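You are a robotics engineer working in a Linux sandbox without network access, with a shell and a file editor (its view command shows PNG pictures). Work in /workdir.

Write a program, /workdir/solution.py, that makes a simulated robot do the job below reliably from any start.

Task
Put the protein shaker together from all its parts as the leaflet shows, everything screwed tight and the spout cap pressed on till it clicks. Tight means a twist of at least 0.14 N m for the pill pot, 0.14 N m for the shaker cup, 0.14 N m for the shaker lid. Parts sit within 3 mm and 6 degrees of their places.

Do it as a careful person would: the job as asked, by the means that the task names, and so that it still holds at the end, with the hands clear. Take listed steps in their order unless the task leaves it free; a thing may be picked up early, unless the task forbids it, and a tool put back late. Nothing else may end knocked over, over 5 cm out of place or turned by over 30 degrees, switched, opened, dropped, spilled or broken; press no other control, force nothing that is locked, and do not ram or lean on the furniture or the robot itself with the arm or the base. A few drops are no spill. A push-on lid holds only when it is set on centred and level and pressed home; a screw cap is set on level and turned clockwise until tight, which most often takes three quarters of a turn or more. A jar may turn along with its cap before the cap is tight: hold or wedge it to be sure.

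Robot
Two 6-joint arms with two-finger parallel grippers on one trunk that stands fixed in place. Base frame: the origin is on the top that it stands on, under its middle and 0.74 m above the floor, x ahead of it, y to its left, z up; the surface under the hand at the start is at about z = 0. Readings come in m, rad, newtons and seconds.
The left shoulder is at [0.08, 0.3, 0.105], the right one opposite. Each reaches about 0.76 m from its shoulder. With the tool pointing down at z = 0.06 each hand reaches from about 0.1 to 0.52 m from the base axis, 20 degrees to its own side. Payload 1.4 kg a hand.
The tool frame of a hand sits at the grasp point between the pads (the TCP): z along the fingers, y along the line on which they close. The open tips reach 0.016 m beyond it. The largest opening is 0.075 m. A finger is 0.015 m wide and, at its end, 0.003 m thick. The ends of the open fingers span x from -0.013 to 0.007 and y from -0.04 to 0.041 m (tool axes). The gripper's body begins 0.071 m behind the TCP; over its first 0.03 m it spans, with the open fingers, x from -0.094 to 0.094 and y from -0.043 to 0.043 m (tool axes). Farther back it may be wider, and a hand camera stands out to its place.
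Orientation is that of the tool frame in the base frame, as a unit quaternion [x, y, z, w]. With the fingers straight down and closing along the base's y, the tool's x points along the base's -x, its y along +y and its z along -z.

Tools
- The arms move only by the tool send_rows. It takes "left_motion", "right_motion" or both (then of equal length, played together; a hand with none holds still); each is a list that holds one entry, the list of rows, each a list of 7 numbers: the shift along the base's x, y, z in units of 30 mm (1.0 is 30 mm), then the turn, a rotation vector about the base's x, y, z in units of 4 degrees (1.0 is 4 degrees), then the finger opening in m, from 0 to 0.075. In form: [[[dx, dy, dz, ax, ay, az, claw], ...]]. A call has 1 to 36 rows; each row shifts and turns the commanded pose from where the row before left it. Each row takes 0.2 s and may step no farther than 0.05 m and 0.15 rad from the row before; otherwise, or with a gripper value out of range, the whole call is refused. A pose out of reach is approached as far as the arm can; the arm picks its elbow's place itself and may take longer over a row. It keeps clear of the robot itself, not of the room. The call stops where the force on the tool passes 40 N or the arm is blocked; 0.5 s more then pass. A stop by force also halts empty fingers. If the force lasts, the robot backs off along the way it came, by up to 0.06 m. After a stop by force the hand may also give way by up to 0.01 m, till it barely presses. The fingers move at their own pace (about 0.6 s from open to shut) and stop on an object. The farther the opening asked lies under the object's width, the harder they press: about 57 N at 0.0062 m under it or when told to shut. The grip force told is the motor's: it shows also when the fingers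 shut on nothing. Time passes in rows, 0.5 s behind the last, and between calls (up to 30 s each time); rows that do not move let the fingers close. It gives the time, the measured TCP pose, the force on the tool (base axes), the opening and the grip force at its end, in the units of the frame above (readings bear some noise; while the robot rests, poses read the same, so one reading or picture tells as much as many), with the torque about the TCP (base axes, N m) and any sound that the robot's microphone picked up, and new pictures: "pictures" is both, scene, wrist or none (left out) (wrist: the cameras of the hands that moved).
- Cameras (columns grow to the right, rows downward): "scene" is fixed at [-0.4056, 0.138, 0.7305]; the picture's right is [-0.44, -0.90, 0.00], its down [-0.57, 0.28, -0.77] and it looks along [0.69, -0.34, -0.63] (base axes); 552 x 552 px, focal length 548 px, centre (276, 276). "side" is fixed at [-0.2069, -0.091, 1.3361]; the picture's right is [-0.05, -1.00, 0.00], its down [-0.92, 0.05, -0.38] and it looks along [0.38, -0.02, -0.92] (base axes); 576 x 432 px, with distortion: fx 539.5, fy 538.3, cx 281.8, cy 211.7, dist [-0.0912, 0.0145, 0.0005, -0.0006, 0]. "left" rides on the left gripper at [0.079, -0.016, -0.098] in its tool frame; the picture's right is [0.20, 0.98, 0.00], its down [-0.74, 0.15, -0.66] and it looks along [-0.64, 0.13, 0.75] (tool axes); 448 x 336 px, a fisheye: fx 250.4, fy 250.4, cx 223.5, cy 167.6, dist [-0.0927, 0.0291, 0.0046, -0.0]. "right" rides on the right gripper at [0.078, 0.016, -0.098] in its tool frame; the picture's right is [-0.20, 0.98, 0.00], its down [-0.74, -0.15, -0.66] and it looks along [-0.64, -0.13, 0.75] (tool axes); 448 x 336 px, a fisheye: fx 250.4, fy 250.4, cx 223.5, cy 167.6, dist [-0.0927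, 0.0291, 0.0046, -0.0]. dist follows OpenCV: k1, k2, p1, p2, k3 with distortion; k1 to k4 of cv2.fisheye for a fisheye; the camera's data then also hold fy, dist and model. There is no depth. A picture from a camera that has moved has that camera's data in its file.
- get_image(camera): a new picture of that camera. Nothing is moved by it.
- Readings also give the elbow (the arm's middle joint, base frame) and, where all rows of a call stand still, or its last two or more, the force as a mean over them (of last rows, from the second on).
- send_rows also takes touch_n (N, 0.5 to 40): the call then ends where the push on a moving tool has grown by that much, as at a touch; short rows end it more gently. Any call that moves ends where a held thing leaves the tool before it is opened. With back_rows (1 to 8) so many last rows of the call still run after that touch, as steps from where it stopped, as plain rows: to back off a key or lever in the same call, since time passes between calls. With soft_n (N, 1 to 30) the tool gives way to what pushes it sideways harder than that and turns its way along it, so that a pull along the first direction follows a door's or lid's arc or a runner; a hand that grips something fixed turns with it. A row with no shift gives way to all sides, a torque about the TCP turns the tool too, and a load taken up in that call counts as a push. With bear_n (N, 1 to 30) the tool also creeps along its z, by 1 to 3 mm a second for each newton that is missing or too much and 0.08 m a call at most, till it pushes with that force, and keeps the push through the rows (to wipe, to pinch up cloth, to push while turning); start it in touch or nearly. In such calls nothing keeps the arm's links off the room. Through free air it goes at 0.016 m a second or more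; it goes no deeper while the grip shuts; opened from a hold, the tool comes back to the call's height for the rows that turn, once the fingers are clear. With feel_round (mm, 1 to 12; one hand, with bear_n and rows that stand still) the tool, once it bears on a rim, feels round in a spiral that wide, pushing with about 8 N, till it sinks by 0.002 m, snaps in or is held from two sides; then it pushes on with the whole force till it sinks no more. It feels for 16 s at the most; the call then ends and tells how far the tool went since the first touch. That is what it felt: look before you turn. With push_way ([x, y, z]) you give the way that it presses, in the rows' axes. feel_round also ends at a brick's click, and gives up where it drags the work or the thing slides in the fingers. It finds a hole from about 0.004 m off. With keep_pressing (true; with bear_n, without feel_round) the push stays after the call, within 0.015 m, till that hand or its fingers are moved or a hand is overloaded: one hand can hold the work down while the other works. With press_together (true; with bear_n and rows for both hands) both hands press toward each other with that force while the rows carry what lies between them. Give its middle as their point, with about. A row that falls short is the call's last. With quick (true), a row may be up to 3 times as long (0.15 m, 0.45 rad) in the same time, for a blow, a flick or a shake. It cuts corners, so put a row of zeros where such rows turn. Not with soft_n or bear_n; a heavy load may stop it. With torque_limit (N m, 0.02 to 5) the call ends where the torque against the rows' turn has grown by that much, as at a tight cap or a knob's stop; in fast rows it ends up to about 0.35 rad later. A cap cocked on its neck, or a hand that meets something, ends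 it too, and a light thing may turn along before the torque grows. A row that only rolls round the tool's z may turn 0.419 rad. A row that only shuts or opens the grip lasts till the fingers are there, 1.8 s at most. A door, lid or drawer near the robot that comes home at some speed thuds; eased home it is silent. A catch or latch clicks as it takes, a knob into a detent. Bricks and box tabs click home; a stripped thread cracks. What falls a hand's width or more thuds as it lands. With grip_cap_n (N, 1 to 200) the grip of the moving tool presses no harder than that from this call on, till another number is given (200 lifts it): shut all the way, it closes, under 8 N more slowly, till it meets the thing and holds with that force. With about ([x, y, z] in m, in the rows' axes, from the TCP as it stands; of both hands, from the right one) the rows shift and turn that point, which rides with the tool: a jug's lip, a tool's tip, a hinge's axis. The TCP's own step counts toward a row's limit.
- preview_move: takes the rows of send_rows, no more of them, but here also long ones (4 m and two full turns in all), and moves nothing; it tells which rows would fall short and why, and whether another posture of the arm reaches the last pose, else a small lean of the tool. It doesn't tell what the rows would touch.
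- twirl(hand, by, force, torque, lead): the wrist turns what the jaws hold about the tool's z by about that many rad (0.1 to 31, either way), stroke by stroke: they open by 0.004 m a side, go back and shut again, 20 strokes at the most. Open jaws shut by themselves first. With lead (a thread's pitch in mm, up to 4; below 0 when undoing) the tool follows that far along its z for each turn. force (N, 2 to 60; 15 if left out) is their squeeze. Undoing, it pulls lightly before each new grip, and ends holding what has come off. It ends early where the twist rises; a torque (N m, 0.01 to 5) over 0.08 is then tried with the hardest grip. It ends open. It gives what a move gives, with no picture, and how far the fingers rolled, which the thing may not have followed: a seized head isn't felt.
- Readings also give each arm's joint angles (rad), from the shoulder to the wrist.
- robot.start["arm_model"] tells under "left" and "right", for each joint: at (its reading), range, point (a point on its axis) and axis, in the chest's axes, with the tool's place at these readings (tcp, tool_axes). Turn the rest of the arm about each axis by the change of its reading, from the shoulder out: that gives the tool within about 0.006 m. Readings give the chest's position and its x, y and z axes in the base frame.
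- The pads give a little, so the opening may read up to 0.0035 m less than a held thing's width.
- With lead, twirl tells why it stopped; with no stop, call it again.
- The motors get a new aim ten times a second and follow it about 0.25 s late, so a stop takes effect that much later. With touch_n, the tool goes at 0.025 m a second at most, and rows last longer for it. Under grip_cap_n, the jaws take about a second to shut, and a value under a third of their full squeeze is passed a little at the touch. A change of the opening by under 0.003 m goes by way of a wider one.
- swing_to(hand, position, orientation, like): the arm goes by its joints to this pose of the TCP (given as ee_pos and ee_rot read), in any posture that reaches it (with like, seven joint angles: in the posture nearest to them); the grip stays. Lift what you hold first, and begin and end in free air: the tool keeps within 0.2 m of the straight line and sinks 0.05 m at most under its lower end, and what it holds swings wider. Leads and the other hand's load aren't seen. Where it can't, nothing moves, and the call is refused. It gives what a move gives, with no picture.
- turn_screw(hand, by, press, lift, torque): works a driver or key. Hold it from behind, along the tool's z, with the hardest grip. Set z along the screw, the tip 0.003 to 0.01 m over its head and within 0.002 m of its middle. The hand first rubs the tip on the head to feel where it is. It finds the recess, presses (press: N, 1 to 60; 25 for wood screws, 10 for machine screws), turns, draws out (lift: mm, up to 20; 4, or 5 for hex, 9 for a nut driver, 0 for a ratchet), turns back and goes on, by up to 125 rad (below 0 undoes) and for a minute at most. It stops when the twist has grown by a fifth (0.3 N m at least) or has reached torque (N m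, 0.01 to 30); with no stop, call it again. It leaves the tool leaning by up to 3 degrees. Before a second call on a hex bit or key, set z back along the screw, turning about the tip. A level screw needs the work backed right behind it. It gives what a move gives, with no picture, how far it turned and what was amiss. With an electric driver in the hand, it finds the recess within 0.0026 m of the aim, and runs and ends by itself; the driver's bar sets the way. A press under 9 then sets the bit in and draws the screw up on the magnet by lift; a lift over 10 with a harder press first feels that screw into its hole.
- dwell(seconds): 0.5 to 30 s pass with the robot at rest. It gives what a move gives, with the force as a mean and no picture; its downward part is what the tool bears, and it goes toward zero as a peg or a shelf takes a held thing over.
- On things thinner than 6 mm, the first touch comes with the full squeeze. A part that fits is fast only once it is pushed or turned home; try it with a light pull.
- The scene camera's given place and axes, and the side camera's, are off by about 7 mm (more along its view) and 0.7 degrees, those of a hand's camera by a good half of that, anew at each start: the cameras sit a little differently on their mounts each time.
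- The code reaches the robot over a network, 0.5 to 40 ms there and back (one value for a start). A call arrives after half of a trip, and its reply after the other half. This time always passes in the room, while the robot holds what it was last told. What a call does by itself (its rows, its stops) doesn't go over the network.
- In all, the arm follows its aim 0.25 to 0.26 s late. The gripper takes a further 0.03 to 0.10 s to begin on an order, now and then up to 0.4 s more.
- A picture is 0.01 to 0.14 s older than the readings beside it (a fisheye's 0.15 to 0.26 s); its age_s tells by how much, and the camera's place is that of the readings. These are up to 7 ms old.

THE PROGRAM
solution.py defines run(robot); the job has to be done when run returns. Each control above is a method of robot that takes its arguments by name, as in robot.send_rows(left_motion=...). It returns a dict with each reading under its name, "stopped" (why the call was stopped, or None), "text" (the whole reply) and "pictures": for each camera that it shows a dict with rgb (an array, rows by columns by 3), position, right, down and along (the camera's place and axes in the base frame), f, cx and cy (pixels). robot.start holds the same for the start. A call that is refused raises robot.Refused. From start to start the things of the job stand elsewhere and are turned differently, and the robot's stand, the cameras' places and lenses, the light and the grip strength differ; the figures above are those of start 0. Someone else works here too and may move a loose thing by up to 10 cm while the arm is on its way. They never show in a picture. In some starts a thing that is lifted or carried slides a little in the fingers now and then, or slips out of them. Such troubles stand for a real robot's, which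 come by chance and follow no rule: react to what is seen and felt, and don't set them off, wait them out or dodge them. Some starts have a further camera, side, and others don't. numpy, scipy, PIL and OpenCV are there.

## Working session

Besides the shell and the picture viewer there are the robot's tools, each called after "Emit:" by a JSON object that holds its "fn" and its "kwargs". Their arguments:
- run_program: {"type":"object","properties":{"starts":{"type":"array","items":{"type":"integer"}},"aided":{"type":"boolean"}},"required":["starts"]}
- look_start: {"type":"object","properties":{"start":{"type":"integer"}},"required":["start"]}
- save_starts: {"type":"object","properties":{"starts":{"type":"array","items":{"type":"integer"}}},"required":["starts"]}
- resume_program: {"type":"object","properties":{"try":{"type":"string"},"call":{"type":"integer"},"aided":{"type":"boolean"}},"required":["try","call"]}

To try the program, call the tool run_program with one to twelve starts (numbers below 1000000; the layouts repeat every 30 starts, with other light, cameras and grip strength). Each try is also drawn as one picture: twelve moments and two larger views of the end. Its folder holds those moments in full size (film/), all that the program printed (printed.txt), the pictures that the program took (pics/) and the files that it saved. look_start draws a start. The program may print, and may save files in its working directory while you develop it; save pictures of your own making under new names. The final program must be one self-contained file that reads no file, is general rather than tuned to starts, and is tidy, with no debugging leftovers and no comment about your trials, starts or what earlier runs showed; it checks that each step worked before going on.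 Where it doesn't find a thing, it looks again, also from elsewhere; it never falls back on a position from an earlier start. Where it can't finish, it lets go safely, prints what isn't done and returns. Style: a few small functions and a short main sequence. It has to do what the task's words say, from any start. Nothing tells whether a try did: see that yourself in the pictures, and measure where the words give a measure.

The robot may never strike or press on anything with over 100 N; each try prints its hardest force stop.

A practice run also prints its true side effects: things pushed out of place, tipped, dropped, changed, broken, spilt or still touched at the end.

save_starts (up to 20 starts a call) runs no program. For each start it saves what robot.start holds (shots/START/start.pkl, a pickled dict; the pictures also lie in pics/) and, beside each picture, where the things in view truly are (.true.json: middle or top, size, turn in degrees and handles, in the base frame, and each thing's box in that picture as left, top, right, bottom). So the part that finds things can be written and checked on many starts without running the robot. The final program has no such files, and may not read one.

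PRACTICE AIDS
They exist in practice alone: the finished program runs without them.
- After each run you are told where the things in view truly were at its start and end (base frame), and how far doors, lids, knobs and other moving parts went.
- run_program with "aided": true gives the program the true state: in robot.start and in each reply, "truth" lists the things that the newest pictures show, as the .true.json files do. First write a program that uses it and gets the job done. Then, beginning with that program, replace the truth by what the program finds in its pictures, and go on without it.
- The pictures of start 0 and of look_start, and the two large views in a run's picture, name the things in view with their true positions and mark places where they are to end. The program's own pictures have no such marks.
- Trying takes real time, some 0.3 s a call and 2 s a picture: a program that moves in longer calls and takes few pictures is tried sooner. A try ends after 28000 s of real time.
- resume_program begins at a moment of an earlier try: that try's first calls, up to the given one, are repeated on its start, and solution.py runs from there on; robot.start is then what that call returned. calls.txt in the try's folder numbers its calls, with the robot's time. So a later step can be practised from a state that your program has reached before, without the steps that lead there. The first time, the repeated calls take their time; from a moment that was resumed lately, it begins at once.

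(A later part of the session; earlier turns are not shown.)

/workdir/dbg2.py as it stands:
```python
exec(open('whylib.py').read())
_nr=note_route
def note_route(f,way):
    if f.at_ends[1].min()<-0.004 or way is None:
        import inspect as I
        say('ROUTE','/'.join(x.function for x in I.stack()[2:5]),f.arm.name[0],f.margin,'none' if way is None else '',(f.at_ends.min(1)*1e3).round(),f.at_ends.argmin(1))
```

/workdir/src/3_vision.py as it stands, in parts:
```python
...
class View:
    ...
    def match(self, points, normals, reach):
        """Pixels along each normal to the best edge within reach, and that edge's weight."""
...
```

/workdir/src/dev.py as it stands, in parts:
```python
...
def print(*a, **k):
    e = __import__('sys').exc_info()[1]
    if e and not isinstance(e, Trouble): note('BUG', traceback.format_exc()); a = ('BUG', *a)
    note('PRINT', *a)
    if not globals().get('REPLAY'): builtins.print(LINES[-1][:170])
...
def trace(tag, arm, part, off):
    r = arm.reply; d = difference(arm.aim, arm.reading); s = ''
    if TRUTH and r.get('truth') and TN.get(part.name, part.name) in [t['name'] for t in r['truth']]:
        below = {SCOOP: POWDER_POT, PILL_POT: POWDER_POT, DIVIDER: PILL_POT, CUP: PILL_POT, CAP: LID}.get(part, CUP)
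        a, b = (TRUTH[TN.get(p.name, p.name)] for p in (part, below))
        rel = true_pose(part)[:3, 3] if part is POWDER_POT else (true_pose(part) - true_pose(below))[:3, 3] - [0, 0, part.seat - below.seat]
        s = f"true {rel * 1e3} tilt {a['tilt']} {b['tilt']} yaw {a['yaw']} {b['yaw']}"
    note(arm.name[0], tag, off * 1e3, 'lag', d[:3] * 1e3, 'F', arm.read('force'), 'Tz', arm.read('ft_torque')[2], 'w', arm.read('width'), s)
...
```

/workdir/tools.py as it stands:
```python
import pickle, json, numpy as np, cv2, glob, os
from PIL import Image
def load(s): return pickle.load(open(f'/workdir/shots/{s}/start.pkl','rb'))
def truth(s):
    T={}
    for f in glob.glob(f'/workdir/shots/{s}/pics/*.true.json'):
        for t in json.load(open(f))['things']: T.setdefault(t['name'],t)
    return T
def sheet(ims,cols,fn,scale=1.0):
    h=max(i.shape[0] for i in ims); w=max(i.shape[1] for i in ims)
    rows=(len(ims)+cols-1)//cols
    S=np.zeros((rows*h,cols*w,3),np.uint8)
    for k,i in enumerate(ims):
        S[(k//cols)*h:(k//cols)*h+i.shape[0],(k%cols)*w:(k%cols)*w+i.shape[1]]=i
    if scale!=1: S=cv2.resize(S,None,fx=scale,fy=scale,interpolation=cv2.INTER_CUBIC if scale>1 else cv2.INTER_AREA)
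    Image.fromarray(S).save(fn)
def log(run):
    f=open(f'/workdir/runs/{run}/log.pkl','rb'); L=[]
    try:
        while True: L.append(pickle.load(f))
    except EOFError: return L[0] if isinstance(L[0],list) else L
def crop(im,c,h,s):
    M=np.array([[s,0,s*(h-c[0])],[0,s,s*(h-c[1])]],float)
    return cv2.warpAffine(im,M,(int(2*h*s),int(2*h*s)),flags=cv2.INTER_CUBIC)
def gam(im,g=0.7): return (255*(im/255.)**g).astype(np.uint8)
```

```bash
cd /workdir; sed -n '/^def stroke/,$p' src/7_task.py; cat src/dev.py src/drop.py; cat dumpon.py seatt.py
```

```text
def stroke(arm, grip, seat, twist, turned):
    """Turns the load of a hand clockwise and down its thread till the twist rises, and tells how far it went."""
    first, last = twist.stroke
    sides = np.linspace(first, last, 30)
    path = shift(z=on_thread(turned + first - sides)) @ seat @ grip.poses(twist.tilt, sides)
    arm.glide(path[0], push=3, rest=0)
    try:
        arm.follow(angles(path, arm.base), push=3, pace=0.5, torque_limit=TIGHT)
    except Trouble as stop:
        if 'torque' not in str(stop):
            raise
    arm.glide(arm.target, rest=0)
    return wrapped(first - heading(arm.pose))


def on_thread(turned):
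    """How far over its seat a screwed part is after so much turning."""
    return np.maximum(THREAD - PITCH * turned / (2 * np.pi), 0)


def wind(bench, arm, part, twist):
    """Turns a part stroke by stroke till, twice running, the twist rises as soon as a stroke begins."""
    grip, first, stalls = HOLDS[part][1], twist.stroke[0], 0
    seat = shift(*(arm.target @ inv(grip.poses(twist.tilt, first)))[:3, 3] - [0, 0, on_thread(bench.turned)])
    while bench.turned < 1000 * DEG:
        gone = stroke(arm, grip, seat, twist, bench.turned)
        trace(f'stroke {np.degrees(gone):.0f} of {np.degrees(bench.turned):.0f}', arm, part, np.zeros(3))
        bench.turned, stalls = bench.turned + gone, (stalls + 1) * (gone < 20 * DEG)
        if stalls == (2 if bench.turned > 400 * DEG else 4):
            return
        arm.grip(arm.read('width') + 0.013)
        back = shift(z=on_thread(bench.turned)) @ seat @ grip.poses(twist.tilt, np.linspace(first - gone, first, 30))
        arm.follow(angles(back, arm.base))
        arm.trim((0, 0, 0.8))
        close_on(arm, part, grip, wider=0.012)
    raise Trouble(f'the {part.name} does not get tight')


def tighten(bench, part):
    """Screws a part that is set on its thread tight, while the other hand holds the shaker."""
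    twist, grip = with_room(bench, part, lambda b: best_twist(b, part), 0), HOLDS[part][1]
    holder, turner = twist.holder, bench.other(twist.holder)
    note('twist', holder.name, twist.room * 1e3, np.degrees([heading(twist.hold), twist.tilt, *twist.stroke]))
    park(bench, turner)
    take_hold(bench, holder, twist.hold, POWDER_POT.grip, HOLDING)
    take_hold(bench, turner, shift(z=part.seat + on_thread(bench.turned)) @ grip.poses(twist.tilt, twist.stroke[0]), grip, 200)
    wind(bench, turner, part, twist)
    for arm in (turner, holder):
        back_off(arm)
    if bench.turned < 400 * DEG:
        with supposing(bench):
            bench.build(bench.done - 1)
            right, pose = sits_right(bench, part, shift(*seat_of(bench, part)), [eye.view() for eye in bench.arms])
        if not right or pose[Z, 3] > part.seat + 0.003:
            raise Trouble(f'the {part.name} jams before it is down')
    bench.build(bench.done)


def choose_site(bench, _):
    """Moves the powder pot, while it is empty, if there is a much better place for putting the shaker together."""
    for _ in range(3):
        needed = site_worth(bench) < 0
        if needed:
            with_room(bench, bench.shaker, lambda b: any_picks(b, b.shaker)[0], -ENOUGH)
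        if not relocate(bench, bench.shaker, site_worth, 0.015, SQUEEZE * needed):
            return


STEPS = [(survey, None), (choose_site, None), (put_on, SCOOP), (put_on, PILL_POT), (tighten, PILL_POT), (put_on, DIVIDER),
         (put_on, CUP), (tighten, CUP), (put_on, LOOP), (put_on, GRID), (put_on, LID), (tighten, LID), (put_on, CAP)]


def withdraw(bench, arm):
    """Takes a hand clear of whatever it is at: straight up if it carries something, else straight back."""
    steps = np.arange(0, 0.09, 0.01)
    poses = shift(z=steps) @ arm.pose if arm.load else arm.pose @ shift(z=-steps)
    rooms = bench.room(arm, arm.solve(poses), arm.read('width'), floor=bench.floor)
    arm.glide(poses[np.argmax(np.minimum(rooms, 0.012))], pace=0.3)


def put_away(bench, arm):
    """Sets the load down on a free place."""
    with suppress(Trouble):
        withdraw(bench, arm)
    park(bench, bench.other(arm))
    sight_load(bench, arm)
    for lean in (*arm.load.leans, 90 * DEG):
        place = landing(bench, arm, arm.load, inv(arm.held), lean)
        if place is not None:
            return set_down(bench, arm, place)
    raise Trouble(f'there is no place to put the {arm.load.name} down')


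def free_hand(bench, arm):
    """Puts down what a hand still carries, or draws it back from what it is at."""
    if arm.load:
        with suppress(Trouble):
            arm.grip(0)
        arm.load = arm.load if arm.read('width') > 0.0015 else None
    if arm.load:
        return put_away(bench, arm)
    with suppress(Trouble):
        if arm.opening == 0:
            arm.grip(arm.read('width') + 0.018)
        withdraw(bench, arm)


def recover(bench):
    """Frees the hands, and finds the shaker again and whatever is lost or has fallen over."""
    for arm in sorted(bench.arms, key=lambda arm: -arm.pose[Z, 3]):
        free_hand(bench, arm)
    find_again(bench, [bench.shaker])
    lost = bench.lost + [part for part in bench.standing if bench.pose(part)[Z, Z] < 0.9 and not bench.perched(part)]
    if lost and lost[0] is PARTS[bench.done] is bench.lifted and look_on_shaker(bench, lost[0]):
        del lost[0]
    if lost:
        find_again(bench, lost)


def carry_out(bench, step, part):
    """Does a step, with some fresh attempts if it goes wrong. Tells whether it is done."""
    for arm in bench.arms:
        arm.rays.clear()
    for attempt in range(10):
        try:
            if attempt:
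                recover(bench)
            step(bench, part)
            return True
        except Exception as trouble:
            print(f'Trouble: {trouble}.')
    return False


def run(robot):
    bench, steps = Bench(robot), list(STEPS)
    while steps and carry_out(bench, *steps[0]):
        del steps[0]
    for arm in bench.arms:
        with suppress(Trouble):
            free_hand(bench, arm)
            park(bench, arm)
    left = [f"{step.__name__.replace('_', ' ')} the {part.name}" for step, part in steps if part]
    print('Not done: ' + ', '.join(left) + '.' if left else 'The shaker is put together.')

# ================================================================ practice only
import pickle, time as _time, traceback, builtins
np.set_printoptions(precision=1, suppress=True, linewidth=200)
LOG, LINES, TRUTH, LIMIT = [], [], {}, 2300
TN = {'scoop': 'powder scoop', 'divider': 'pill divider', 'cup': 'shaker cup', 'lid': 'shaker lid', 'shaker': 'powder pot'}
def note(*a):
    LINES.append(f'#{len(LOG)-1} ' + ' '.join(f'{x:.3f}' if isinstance(x, float) else str(x) for x in a))
    if globals().get('REPLAY'): builtins.print(LINES[-1])
def print(*a, **k):
    e = __import__('sys').exc_info()[1]
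    if e and not isinstance(e, Trouble): note('BUG', traceback.format_exc()); a = ('BUG', *a)
    note('PRINT', *a)
    if not globals().get('REPLAY'): builtins.print(LINES[-1][:170])
class Limit(BaseException): pass
class Spy:
    def __init__(s, robot):
        s.robot, s.start, s.Refused = robot, robot.start, robot.Refused
        s.keep('start', {}, robot.start)
    def keep(s, name, kw, r):
        LOG.append((name, kw, {'time': r.get('time', 0)}))
        if not globals().get('REPLAY'):
            with open('log.pkl', 'ab') as f: pickle.dump((name, kw, r), f)
        if r.get('time', 0) > LIMIT: raise Limit('practice time limit')
        for t in r.get('truth') or []: TRUTH[t['name']] = t
        x = [l for l in r['text'].split('\n') if not l.startswith(('left_', 'right_', 'chest', 'time', 'right joints', 'left joints', 'truth', 'taken', 'hardest press', 'stops so far'))]
        if any(x) and name != 'start': note('TEXT', ' / '.join(x)[:200])
        return r
    def __getattr__(s, name):
        return lambda **kw: s.keep(name, kw, getattr(s.robot, name)(**kw))
def true_pose(part):
    t = TRUTH[TN.get(part.name, part.name)]; yaw = np.radians(t['yaw'] + 90 * (part is DIVIDER))
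    return shift(*t['centre'][:2], t['foot_top_z'][0]) @ turn(Z, yaw) @ shift(-{LOOP: 0.013, DIVIDER: 0.005}.get(part, 0))
_run = run
def run(robot):
    t = _time.process_time()
    try: _run(Spy(robot))
    except (Exception, Limit): note(traceback.format_exc()); builtins.print('#', len(LOG), traceback.format_exc()[-330:])
    builtins.print('calls', len(LOG), 'cpu %.0f' % (_time.process_time() - t))
    if not globals().get('REPLAY'): open('trace.txt', 'w').write('\n'.join(LINES) + '\n')
def trace(tag, arm, part, off):
    r = arm.reply; d = difference(arm.aim, arm.reading); s = ''
    if TRUTH and r.get('truth') and TN.get(part.name, part.name) in [t['name'] for t in r['truth']]:
        below = {SCOOP: POWDER_POT, PILL_POT: POWDER_POT, DIVIDER: PILL_POT, CUP: PILL_POT, CAP: LID}.get(part, CUP)
        a, b = (TRUTH[TN.get(p.name, p.name)] for p in (part, below))
        rel = true_pose(part)[:3, 3] if part is POWDER_POT else (true_pose(part) - true_pose(below))[:3, 3] - [0, 0, part.seat - below.seat]
        s = f"true {rel * 1e3} tilt {a['tilt']} {b['tilt']} yaw {a['yaw']} {b['yaw']}"
    note(arm.name[0], tag, off * 1e3, 'lag', d[:3] * 1e3, 'F', arm.read('force'), 'Tz', arm.read('ft_torque')[2], 'w', arm.read('width'), s)
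def note_load(arm, seen, across, along, change, slid):
    if slid is None: note('LOAD NOT SEEN', 'score %.2f' % seen.score)
    elif slid: note('SLID', across * 1e3, along * 1e3, 'lean %.1f' % np.degrees(np.arccos(min(change[2, 2], 1))), 'score %.2f' % seen.score)
def note_eye(view, shaker, seen, off):
    note(f'      {view.arm.name[0]} eye s {shaker.score:.2f} {seen.score:.2f}', off * 1e3)
def note_claim(part, weight, place): pass
_carry_out = carry_out
def carry_out(bench, step, part):
    note('==', step.__name__, part.name if part else '', 't', int(LOG[-1][2].get('time', 0)))
    return _carry_out(bench, step, part)
def note_rests(part, poses, evidence):
    n = len(part.rests); e = np.reshape([evidence(T) for T in poses], (-1, n)); t = TRUTH.get(TN.get(part.name, part.name), {})
    note('rests', part.name, np.degrees(np.arccos(np.clip([T[Z, Z] for T in part.rests], -1, 1))).round(), e.max(0), 'true tilt', t.get('tilt'))
SCORES = {}
def note_score(part, score, colour): SCORES[part] = (score, colour)
def note_look(arm, part, left): note('look', arm.name, part.name, None if left is None else left * 1e3, 'score %.2f colour %.2f' % SCORES.get(part, (-1, -1)))
def note_route(f, way):
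    if way is None or f.at_ends[1].min() < -0.005: note('ROUTE', f.arm.name, f.margin, f.level, 'ends', f.at_ends.min(1) * 1e3, f.at_ends.argmin(1), 'none' if way is None else len(way))
def keep_state(b, name):
    S = b.surroundings; r = {k: v for a in b.arms for k, v in a.reply.items() if k.startswith(a.name)}
    pickle.dump(dict(state=b.state, doubt=b.doubt, standing={p.name: T for p, T in b.standing.items()}, leaflet=S.leaflet, bare=np.packbits(S.bare),
                     table=np.packbits(S.table), mounts=[a.mount for a in b.arms], rests=[a.rest for a in b.arms], reply=r, truth=dict(TRUTH)), open(name, 'wb'))
_survey = survey
def survey(bench, _):
    _survey(bench, _)
    if not globals().get('REPLAY'): keep_state(bench, 'state.pkl')
STEPS[0] = (survey, None)

# forced drops, to practise the recovery
LIMIT = 3000
DROPS = []
_run2 = _run
def _run(robot):
    seed = int(robot.start['pictures']['scene']['rgb'].astype(np.int64).sum())
    global CHANCE; CHANCE = np.random.default_rng(seed)
    DROPS.extend(PARTS[k] for k in CHANCE.permutation(np.arange(1, 9))[:2])
    note('DROPS', [p.name for p in DROPS])
    _run2(robot)
_follow = Arm.follow
def follow(arm, path, pace=1.0, push=0.0, **options):
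    if arm.load in DROPS and options.get('rest') == 2:
        DROPS.remove(arm.load)
        _follow(arm, path[:max(2, int(len(path) * CHANCE.uniform(0, 0.7)))], pace, rest=0)
        name, arm.load, load = arm.load.name, None, arm.load
        print('FORCED DROP', name, (arm.pose @ arm.held)[:3, 3] * 1e3)
        arm.grip(arm.read('width') + 0.012); arm.grip(0)
        arm.load, arm.aim, arm.target = load, arm.reading, arm.pose
        raise Trouble('the held thing left the tool')
    _follow(arm, path, pace, push, **options)
Arm.follow = follow
# python3 dumpon.py RUN UPTO : saves the views of each look_on_shaker
import sys,pickle; RUN=sys.argv[1]; UPTO=int(sys.argv[2]); ONS=[]
src=open('state.py').read().replace("with contextlib","""
_V=View.__init__
def vinit(s,p,pose=None): _V(s,p,pose); s.picture=p
View.__init__=vinit
_i=inspect
def inspect(bench,part,point):
    views=_i(bench,part,point)
    if sys._getframe(1).f_code.co_name=='look_on_shaker':
        p=PARTS[bench.done]
        ONS.append(dict(k=F.k,part=p.name,shaker=bench.pose(bench.shaker),tubes=bench.shaker.shape.tubes,others=[(s.tubes,s.boxes,T) for s,T in bench.hiding([bench.shaker,p])],
          views=[(v.arm.name,v.picture,v.pose,np.packbits(v.free>0.5)) for v in views],truth=dict(TRUTH),true=(true_pose(p)-true_pose(POWDER_POT))[:3,3]-[0,0,p.seat]))
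        pickle.dump(ONS,open('ons/%s.pkl'%RUN,'wb'))
    return views
with contextlib""")
exec(src)
# regression of off_seat on recorded inputs: python3 seatt.py [part]
import sys,pickle; from tools import *
REPLAY=True; exec(compile(open('solution.py').read(),'solution.py','exec')); print=builtins.print
trace=note=lambda *a:None
EYES=[]; note_eye=lambda view,shaker,seen,off:EYES.append((view.arm,shaker.score,seen.score,off,seen.ray))
BY={p.name:p for p in PARTS}
class Bn:
    def __init__(s,d):
        s.d=d; s.shaker=type('S',(),dict(shape=Shape(d['tubes'])))
    def pose(s,p): return s.d['shaker']
    def hiding(s,but): return [(Shape(t,b),T) for t,b,T in s.d['others']]
def views(d):
    V=[]
    for n,pic,pose,free in d['views']:
        v=View(pic,pose); v.arm=n; v.free=np.unpackbits(free)[:v.free.size].reshape(v.free.shape).astype(np.float32); V.append(v)
    return V
def cases(only=None):
    for f in sorted(glob.glob('seats/*.pkl')):
        for d in pickle.load(open(f,'rb')):
            if not only or d['part'] in only: yield f[6:-4],d
def evaluate(only=None,verbose=False):
    R={}
    for run,d in cases(only):
        if not d['held']: continue
        EYES.clear()
        try: off,doubt=off_seat(Bn(d),BY[d['part']],d['pose'],d['seat'],views(d))
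        except Trouble: off,doubt=np.full(3,np.nan),np.eye(3)
        e=off-d['true']
        if len(EYES)==1: r=EYES[0][4]/norm(EYES[0][4]); e=e-r*(e@r)
        R.setdefault(d['part'],[]).append((run,d['k'],*(e*1e3),len(EYES)))
        if verbose: print(run,d['k'],e*1e3,[(a[0],round(s,2),round(t,2),((o-d['true'])*1e3).round(1).tolist()) for a,s,t,o,_ in EYES])
    for p,L in R.items():
        a=np.array([l[2:] for l in L]); xy=np.hypot(a[:,0],a[:,1]); z=a[:,2]-np.nanmedian(a[:,2]); w=np.argsort(-xy)[:2]
        print(f'{p:12} n {len(a)} eyes {a[:,3].mean():.2f} xy rms {np.sqrt(np.nanmean(xy**2)):.2f} 90% {np.nanpercentile(xy,90):.1f} max {np.nanmax(xy):.1f} | z med {np.nanmedian(a[:,2]):.1f} sd {np.nanstd(z):.2f} max {np.nanmax(np.abs(z)):.1f}',[L[k][:2] for k in w])
if __name__=='__main__': evaluate(sys.argv[1:] or None,bool(os.environ.get('V')))
```

```bash
cd /workdir; ls -d tries/* 2>/dev/null | tail -3; ls; cat tr.sh; grep -h "leant" -r --include=trace.txt . | cut -c1-260 | head -20
```

```text
__pycache__
bear.py
bear2.py
bear3.py
build.sh
bundle.py
cal.pkl
cal.py
cal2.py
cases
claims.py
col.py
dbg.py
dbg2.py
dead.py
det.py
det2.py
dims.py
dry.sh
dump.py
dumpon.py
ed.py
ekf.py
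fake.py
fingers.py
hd.py
hyst.py
idev.py
mc.py
mc.sh
mkviews.py
models.py
off.pkl
old
ons
ontable.py
ov.py
pics
rel.tmpl
replay.py
replay2.py
room.py
runs
sagfit.py
sc.py
seatev.py
seats
seats.py
seatt.py
shots
sight.py
sights
solution.py
src
start0
state.py
states
stiff.py
stops.py
t.py
t2.py
tight.py
tools.py
tr.sh
tv.py
v
why.py
whylib.py
#!/bin/bash
# ./tr.sh RUN from-regex [n]
grep -v ' eye s' runs/$1/trace.txt | sed 's/ lag \[[^]]*\]//; s/sd \[[^]]*\] //; s/the commanded pose is now the measured one//; s/  */ /g' | cut -c1-170 | sed -n "/$2/,\$p" | head -${3:-40}
#72 TEXT the left forearm leant on something, up to 18 N
#73 TEXT the left forearm leant on something, up to 22 N
#74 TEXT the left forearm leant on something, up to 21 N
#75 TEXT the left forearm leant on something, up to 20 N
#76 TEXT the left forearm leant on something, up to 21 N
#77 TEXT the left forearm leant on something, up to 22 N
#78 TEXT the left forearm leant on something, up to 33 N / hardest press of base, trunk or arm so far: 33 N
#79 TEXT the left forearm leant on something, up to 25 N / hardest press of base, trunk or arm so far: 33 N
#80 TEXT the left forearm leant on something, up to 33 N / hardest press of base, trunk or arm so far: 33 N
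#81 TEXT the left forearm leant on something, up to 29 N / hardest press of base, trunk or arm so far: 33 N / stops so far: 1, the hardest at 40 N / stopped in row 4 (left hand): the force on the tool passed i
#468 TEXT right hand out of reach, approached as far as the arm can: row 25 (row 25: the arm would meet the other arm; short by 0.021 m and 0.052 rad) / the left forearm leant on something, up to 7 N
#469 TEXT the left forearm leant on something, up to 4 N
#470 TEXT right hand out of reach, approached as far as the arm can: row 1 (row 1: the arm would meet the other arm; short by 0.009 m and 0.0 rad) / the left forearm leant on something, up to 5 N
#471 TEXT the left forearm leant on something, up to 4 N
#472 TEXT the left forearm leant on something, up to 4 N
#473 TEXT right hand out of reach, approached as far as the arm can: row 1 (row 1: the arm would meet the other arm; short by 0.01 m and 0.0 rad) / the left forearm leant on something, up to 4 N
#474 TEXT the left forearm leant on something, up to 4 N
#475 TEXT the left forearm leant on something, up to 4 N
#476 TEXT right hand out of reach, approached as far as the arm can: row 1 (row 1: the arm would meet the other arm; short by 0.01 m and 0.0 rad) / the left forearm leant on something, up to 4 N
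#477 TEXT the left forearm leant on something, up to 4 N
```

```bash
cd /workdir; cat mc.py | head -150; cat mc.sh
```

```text
# Monte-Carlo dry run from real survey states: python3 mc.py STATE:SEED ... (seed 0 = as surveyed; FAULT=p injects troubles)
import sys, time, os, pickle
from tools import *
REPLAY=True; FAULT=float(os.environ.get('FAULT',0)); V=os.environ.get('V')
exec(compile(open('solution.py').read(),'solution.py','exec'))
_p=builtins.print; OUT=[]
def say(*a): OUT.append(' '.join(map(str,a)))
class Fake:
    Refused=ValueError
    def __init__(s,r): s.r={**r,'text':'','stopped':None}; s.start=s.r; s.n=0
    def send_rows(s,**kw):
        r=dict(s.r); r['text']=''; s.n+=1
        for h in ('left','right'):
            sd=1 if h=='left' else -1; base=shift(0.06,0.3*sd,0.1053)
            for row in kw.get(h+'_motion',[[]])[0]:
                assert np.linalg.norm(row[:3])*.03<.05 and np.linalg.norm(row[3:6])*np.radians(4)<.15,row
                if row[6]>0: r[h+'_width']=row[6]
                T=s.T[h]; T=frame(T[:3,3]+np.array(row[:3])*.03,Rotation.from_rotvec(np.radians(4)*np.array(row[3:6])).as_matrix()@T[:3,:3])
                q=angles(T,base)
                if not ((q>LOWEST)&(q<HIGHEST)).all(): r['text']='out of reach'; say('OUT OF REACH',h,np.round(q,2).tolist()); break
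                s.T[h]=T; r[h+'_joint angles']=[-sd*q[0],q[1],0,q[2],q[3],-sd*q[4]+np.pi/2,-sd*q[5]]
        s.r=r; return r
    def get_image(s,camera): return {'pictures':{camera:None}}
key=lambda p:p.name
def make(s,robot):
    global B; B=s
    s.robot,s.state,s.doubt=robot,ST['state'].copy(),ST['doubt'].copy(); s.arms=[]
    for k,n in enumerate(('left','right')):
        global find_mount; find_mount=lambda *a:(ST['mounts'][k],1); robot.start['pictures']={n:None}
        s.arms.append(Arm(robot,n,s.state[12*k:12*k+12])); s.arms[-1].rest=ST['rests'][k]
    robot.robot.T={a.name:a.reading for a in s.arms}
    s.shaker,s.done,s.turned=stack(PARTS[:1]),1,0.0; s.standing,s.traces,s.lifted,s.fixed={}, {}, None, []
    S=s.surroundings=Surroundings.__new__(Surroundings); un=lambda a:np.unpackbits(a)[:MAP[...,0].size].reshape(MAP.shape[:2])
    S.leaflet,S.bare,S.table=ST['leaflet'],un(ST['bare']),un(ST['table'])>0; S.mark_bare(False)
    parts=[s.shaker]+PARTS[1:]; W.clear()
    for p in parts: W[key(p)]=shift(*s.state[s.slot(p)])@ST['standing'][p.name]
    if SEED:
        s.state[:24]=np.tile(ERRORS,2)+rng.normal(size=24)*np.tile(ERROR_SPREAD,2)
        for _ in range(3000):
            P=np.array([W[key(p)][:3,3] for p in parts])[rng.permutation(8+1)]+rng.normal(size=(9,3))*[.012,.012,0]
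            R=np.array([p.reach for p in parts]); D=cdist(P,P)+np.eye(9)-R-R[:,None]
            if D.min()>0.012 and (S.distance(P+[0,0,.02])>R+0.005).all() and (cdist(P[:,:2],[[.06,.3],[.06,-.3],[-.01,0]]).min(1)>R+0.055).all():
                for p,x in zip(parts,P): W[key(p)]=shift(*x)@turn(Z,rng.uniform(0,6.28))
                break
        else: say('(unshuffled)')
    for p in parts: s.note(p,W[key(p)],0.003)
Bench.__init__=make; W={}
def survey(b,_):
    for a in b.arms: park(b,a)
STEPS[0]=(survey,None)
def measure(s,v,near=0,strict=0):
    return {p:rng.normal(size=3)*[3e-4,3e-4,0] for p in s.standing if norm((s.pose(p)-W[key(p)])[:2,3])<0.015 and abs(s.pose(p)[Z,Z]-W[key(p)][Z,Z])<0.3}
Bench.measure=measure; Bench.map_table=lambda s,v:None
class FV:
    def __init__(s,a): s.arm=a; s.eye=(a.pose@a.mount)[:3,3]
Arm.view=lambda s,fresh=True:FV(s); Arm.blot=Arm.place=lambda s,v:None
def identify(b,parts,views,fallen=False):
    for p in parts: b.note(p,W[key(p)],0.003)
def recognise(b,p): inspect(b,p,apply(b.pose(p),p.middle)); b.note(p,W[key(p)],0.003)
def look_on_shaker(b,p): inspect(b,b.shaker,seat_of(b,p)+[0,0,b.shaker.height-p.seat]); return False
def off_seat(bench,part,pose,seat,views):
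    return pose[:3,3]-seat,np.eye(3)*(4e-6 if part is CUP and rng.random()<.5 else 1e-8)
_dip=dip
def dip(b,*a):
    s=_dip(b,*a); return None if rng.random()<3*FAULT else s
def sight_load(b,arm,trust=0):
    if trust: arm.held=arm.held@nudge(rng.normal(size=6)*[.001,0,.001,.01,.01,.02],np.zeros(3))
    elif rng.random()<FAULT/8: drop(b,arm)
def drop(b,arm):
    p=arm.load; x=(arm.pose@arm.held)[:3,3]*[1,1,0]; rest=p.rests[rng.integers(len(p.rests)) if p is not b.shaker else 0]
    W[key(p)]=shift(*free_near(b,p,x))@turn(Z,rng.uniform(0,6.28))@rest; say('DROP',p.name,'%.0f'%np.degrees(np.arccos(rest[Z,Z])))
    arm.robot.robot.r[arm.name+'_width']=0.0; raise Trouble('the held thing left the tool')
def free_near(b,p,x):
    for k in range(200):
        y=x+rng.normal(size=3)*[.04,.04,0]*(1+k/50)
        if all(norm((W[key(o)][:2,3]-y[:2]))>o.reach+max(p.reach,p.height/2)+.005 for o in [b.shaker]+PARTS[b.done:] if o is not p) and b.surroundings.distance(y+[0,0,.02])>p.reach and cdist([y[:2]],[[.06,.3],[.06,-.3],[-.01,0]]).min()>p.reach+.055: break
    return y
_look=look_at
def look_at(b,arm,p):
    if rng.random()<FAULT and b.other(arm).opening: W[key(p)]=frame(free_near(b,p,W[key(p)][:3,3]),W[key(p)][:3,:3]); say('MOVED',p.name)
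    return _look(b,arm,p)
def close_on(arm,part,grip,force=0,wider=0): arm.robot.robot.r[arm.name+'_width']=grip.width; arm.grip(0)
press_home=lambda arm,*a:setattr(arm,'snapped',True)
trace=note_look=lambda *a:None
def wind(bench,arm,part,twist):
    arm.follow(angles(shift(*seat_of(bench,part))@HOLDS[part][1].poses(twist.tilt,np.linspace(*twist.stroke,30)),arm.base)); bench.turned=9
_pick=pick
def pick(b,p,c): N[0]+=1; say(f'{p.name[:5]} {c.arm.name[0]}{c.tilt/DEG:.0f} {c.room*1e3:.0f}'); N[1]=min(N[1],c.room); return _pick(b,p,c)
_sd=set_down
def set_down(b,a,place):
    p=a.load; say('TO',(place[:2,3]*1e3).round()); _sd(b,a,place); W[key(p)]=shift(*rng.normal(size=2)*.002)@b.pose(p)
    if place[Z,Z]<0.5: W[key(p)]=min((shift(*apply(place,p.middle)[:2])@turn(Z,a)@r for r in p.rests for a in ROUND),key=lambda T:norm(T[:3,Z]-place[:3,Z]))
    b.note(p,W[key(p)],0.003)
def note(*a):
    if a[0]=='twist': say(f'<{a[1][0]} {a[2]:.0f} t{a[3][1]:.0f} s{a[3][2]-a[3][3]:.0f}>'); N[1]=min(N[1],a[2]/1e3)
    elif a[0]=='ROUTE' or V and a[0] not in ('watch','relocate','=='): say(*a)
def print(*a): say('!',*a)
exec(open('dbg2.py').read())
for arg in sys.argv[1:]:
    name,SEED=arg.split(':'); SEED=int(SEED); ST=pickle.load(open(glob.glob(f'states/*start{name}.pkl')[-1],'rb')); rng=np.random.default_rng([SEED,int(name)])
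    OUT.clear(); LOG.clear(); N=[0,1]; t=time.process_time(); F=Fake(ST['reply'])
    try: _run(Spy(F))
    except Exception: say('! CRASH',traceback.format_exc()[-500:])
    ok='put together' in OUT[-1]; odd=[o for o in OUT if o.startswith(('!','ROUTE','OUT','DROP','MOVED','(')) and 'put together' not in o]
    _p(arg,'ok' if ok else 'FAIL','picks',N[0],'room %.0f'%(N[1]*1e3),'cpu %.0f'%(time.process_time()-t),'; '.join(OUT if V else [o.replace('! Trouble: ','!').replace(' is not where it was','?').replace('the held thing left the tool','').replace('does not go on','stuck').replace('the ','')[:90] for o in odd][:22]),flush=True)
#!/bin/bash
cd /workdir; export OMP_NUM_THREADS=1 OPENBLAS_NUM_THREADS=1; printf '%s\n' "$@" | xargs -P2 -n2 python3 mc.py 2>&1
```

```bash
cd /workdir; for f in $(grep -l "leant" runs/*/trace.txt); do echo $f $(grep -c leant $f) $(grep -m1 leant $f | cut -c1-200); done; echo; grep -h "TEXT" runs/03[6-9]*/trace.txt | sed 's/#[0-9]* TEXT //; s/[0-9.]\+/N/g' | cut -c1-140 | sort | uniq -c | sort -rn | head -40
```

```text
runs/037_start22/trace.txt 15 #468 TEXT right hand out of reach, approached as far as the arm can: row 25 (row 25: the arm would meet the other arm; short by 0.021 m and 0.052 rad) / the left forearm leant on something, up to 7 N
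runs/039_start69/trace.txt 10 #72 TEXT the left forearm leant on something, up to 18 N

   1105 hardest press of base, trunk or arm so far: N N / stops so far: N, the hardest at N N
    525 stops so far: N, the hardest at N N
    111 stopped in row N (left hand): the torque grew by the amount asked; the commanded pose is now the measured one
     67 stopped in row N (right hand): the torque grew by the amount asked; the commanded pose is now the measured one
     19 heard: snap
     16 the left forearm leant on something, up to N N
     10 heard: thud
      9 right hand out of reach, approached as far as the arm can: row N (row N: the arm would meet the robot's body; short by N m and N rad)
      7 right hand out of reach, approached as far as the arm can: row N (row N: joint N at its end (N is at the shoulder); short by N m and N rad)
      7 hardest press of base, trunk or arm so far: N N / stops so far: N, the hardest at N N / stopped in row N (left hand): the torque grew by the
      5 stops so far: N, the hardest at N N / stopped in row N (right hand): the torque grew by the amount asked; the commanded pose is now the meas
      5 right hand out of reach, approached as far as the arm can: row N (row N: the arm would meet the other arm; short by N m and N rad) / the lef
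      4 left hand out of reach, approached as far as the arm can: row N (row N: joint N at its end (N is at the shoulder); short by N m and N rad)
      3 the left forearm leant on something, up to N N / hardest press of base, trunk or arm so far: N N
      2 left hand out of reach, approached as far as the arm can: row N (row N: the arm would meet the other arm; short by N m and N rad)
      2 heard: thud / hardest press of base, trunk or arm so far: N N / stops so far: N, the hardest at N N
      1 the left forearm leant on something, up to N N / hardest press of base, trunk or arm so far: N N / stops so far: N, the hardest at N N / sto
      1 stops so far: N, the hardest at N N / stopped in row N (right hand): the force on the tool passed its limit at N N (the readings are from af
      1 stopped in row N (right hand): the held thing left the tool; the commanded pose is now the measured one
      1 heard: snap / stops so far: N, the hardest at N N
      1 heard: snap / hardest press of base, trunk or arm so far: N N / stops so far: N, the hardest at N N
```

```bash
cd /workdir; ./tr.sh 039_start69 '#6[0-9] ' 30
```

```text
fixes after 036: trim in wind, span check, wide sight_load, lose/traces, gap between leaflets (old/solution_037.py)
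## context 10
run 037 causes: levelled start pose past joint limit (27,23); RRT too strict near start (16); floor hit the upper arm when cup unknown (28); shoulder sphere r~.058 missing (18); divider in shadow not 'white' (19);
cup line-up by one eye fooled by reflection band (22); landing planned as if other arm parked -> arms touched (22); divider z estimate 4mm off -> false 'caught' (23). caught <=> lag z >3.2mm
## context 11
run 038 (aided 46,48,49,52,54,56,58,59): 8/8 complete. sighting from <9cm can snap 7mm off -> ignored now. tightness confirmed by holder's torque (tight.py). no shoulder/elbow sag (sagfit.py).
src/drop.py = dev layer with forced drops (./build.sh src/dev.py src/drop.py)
#67 relocate shaker right 0.323 0.308
#67 relocate shaker left 0.323 0.308
#67 == put_on scoop t 178
#67 relocate scoop left -0.989 0.017
#70 look left scoop [-0. 0.2 -0. ] score 0.63 colour 0.88
#72 TEXT the left forearm leant on something, up to 18 N
#73 TEXT the left forearm leant on something, up to 22 N
#74 TEXT the left forearm leant on something, up to 21 N
#75 TEXT the left forearm leant on something, up to 20 N
#76 TEXT the left forearm leant on something, up to 21 N
#77 TEXT the left forearm leant on something, up to 22 N
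#78 TEXT the left forearm leant on something, up to 33 N / hardest press of base, trunk or arm so far: 33 N
#78 PRINT Trouble: the fingers missed the scoop.
#79 TEXT the left forearm leant on something, up to 25 N / hardest press of base, trunk or arm so far: 33 N
#80 TEXT the left forearm leant on something, up to 33 N / hardest press of base, trunk or arm so far: 33 N
#81 TEXT the left forearm leant on something, up to 29 N / hardest press of base, trunk or arm so far: 33 N / stops so far: 1, the hardest at 40 N / stopped in row 4 (lef
#82 TEXT hardest press of base, trunk or arm so far: 33 N / stops so far: 1, the hardest at 40 N
#85 TEXT hardest press of base, trunk or arm so far: 33 N / stops so far: 1, the hardest at 40 N
#86 TEXT hardest press of base, trunk or arm so far: 33 N / stops so far: 1, the hardest at 40 N
#87 TEXT hardest press of base, trunk or arm so far: 33 N / stops so far: 1, the hardest at 40 N
#88 TEXT hardest press of base, trunk or arm so far: 33 N / stops so far: 1, the hardest at 40 N
#89 TEXT hardest press of base, trunk or arm so far: 33 N / stops so far: 1, the hardest at 40 N
#90 TEXT hardest press of base, trunk or arm so far: 33 N / stops so far: 1, the hardest at 40 N
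#91 TEXT hardest press of base, trunk or arm so far: 33 N / stops so far: 1, the hardest at 40 N
#92 TEXT hardest press of base, trunk or arm so far: 33 N / stops so far: 1, the hardest at 40 N
#93 TEXT hardest press of base, trunk or arm so far: 33 N / stops so far: 1, the hardest at 40 N
#94 TEXT hardest press of base, trunk or arm so far: 33 N / stops so far: 1, the hardest at 40 N
#94 watch [105. 20.] 0.230 worth 2.9 room 0.027 clear 0.462
#95 TEXT hardest press of base, trunk or arm so far: 33 N / stops so far: 1, the hardest at 40 N
#96 TEXT hardest press of base, trunk or arm so far: 33 N / stops so far: 1, the hardest at 40 N
```

```bash
cd /workdir; python3 - <<'E'
import re,glob,numpy as np
R={}
for f in sorted(glob.glob('runs/03[789]*/trace.txt')):
    for l in open(f):
        m=re.match(r'#(\d+) [lr] (\w+).* lag \[([^\]]*)\]',l)
        if m:
            v=np.array(m[3].split(),float); R.setdefault(m[2],[]).append((np.linalg.norm(v),f[5:-10],m[1],v))
for k,L in R.items():
    L.sort(key=lambda a:-a[0]); print(k,len(L),'median %.1f'%np.median([a[0] for a in L]),[(round(a[0],1),a[1],a[2]) for a in L[:5]])
E
```

```text
sd 656 median 0.7 [(np.float64(5.4), '038_start46', '403'), (np.float64(4.9), '037_start22', '463'), (np.float64(4.8), '037_start22', '393'), (np.float64(4.8), '038_start56', '352'), (np.float64(4.7), '037_start22', '425')]
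lowered 143 median 0.7 [(np.float64(2.2), '039_start77', '330'), (np.float64(2.2), '037_start23', '231'), (np.float64(1.9), '039_start124', '650'), (np.float64(1.8), '039_start72', '502'), (np.float64(1.8), '038_start46', '377')]
seated 157 median 0.8 [(np.float64(6.8), '038_start46', '463'), (np.float64(4.3), '038_start52', '233'), (np.float64(4.3), '039_start60', '112'), (np.float64(4.1), '039_start77', '404'), (np.float64(4.0), '039_start63', '538')]
hold 119 median 1.1 [(np.float64(3.3), '039_start60', '370'), (np.float64(3.0), '039_start80', '225'), (np.float64(2.6), '037_start25', '383'), (np.float64(2.5), '038_start58', '502'), (np.float64(2.4), '038_start54', '351')]
stroke 617 median 1.4 [(np.float64(4.8), '038_start52', '789'), (np.float64(4.5), '038_start52', '803'), (np.float64(4.3), '038_start54', '360'), (np.float64(4.2), '038_start52', '797'), (np.float64(4.1), '038_start58', '513')]
push 43 median 26.0 [(np.float64(45.2), '039_start63', '910'), (np.float64(40.8), '038_start59', '873'), (np.float64(37.5), '039_start124', '889'), (np.float64(36.9), '039_start80', '861'), (np.float64(36.8), '038_start48', '811')]
```

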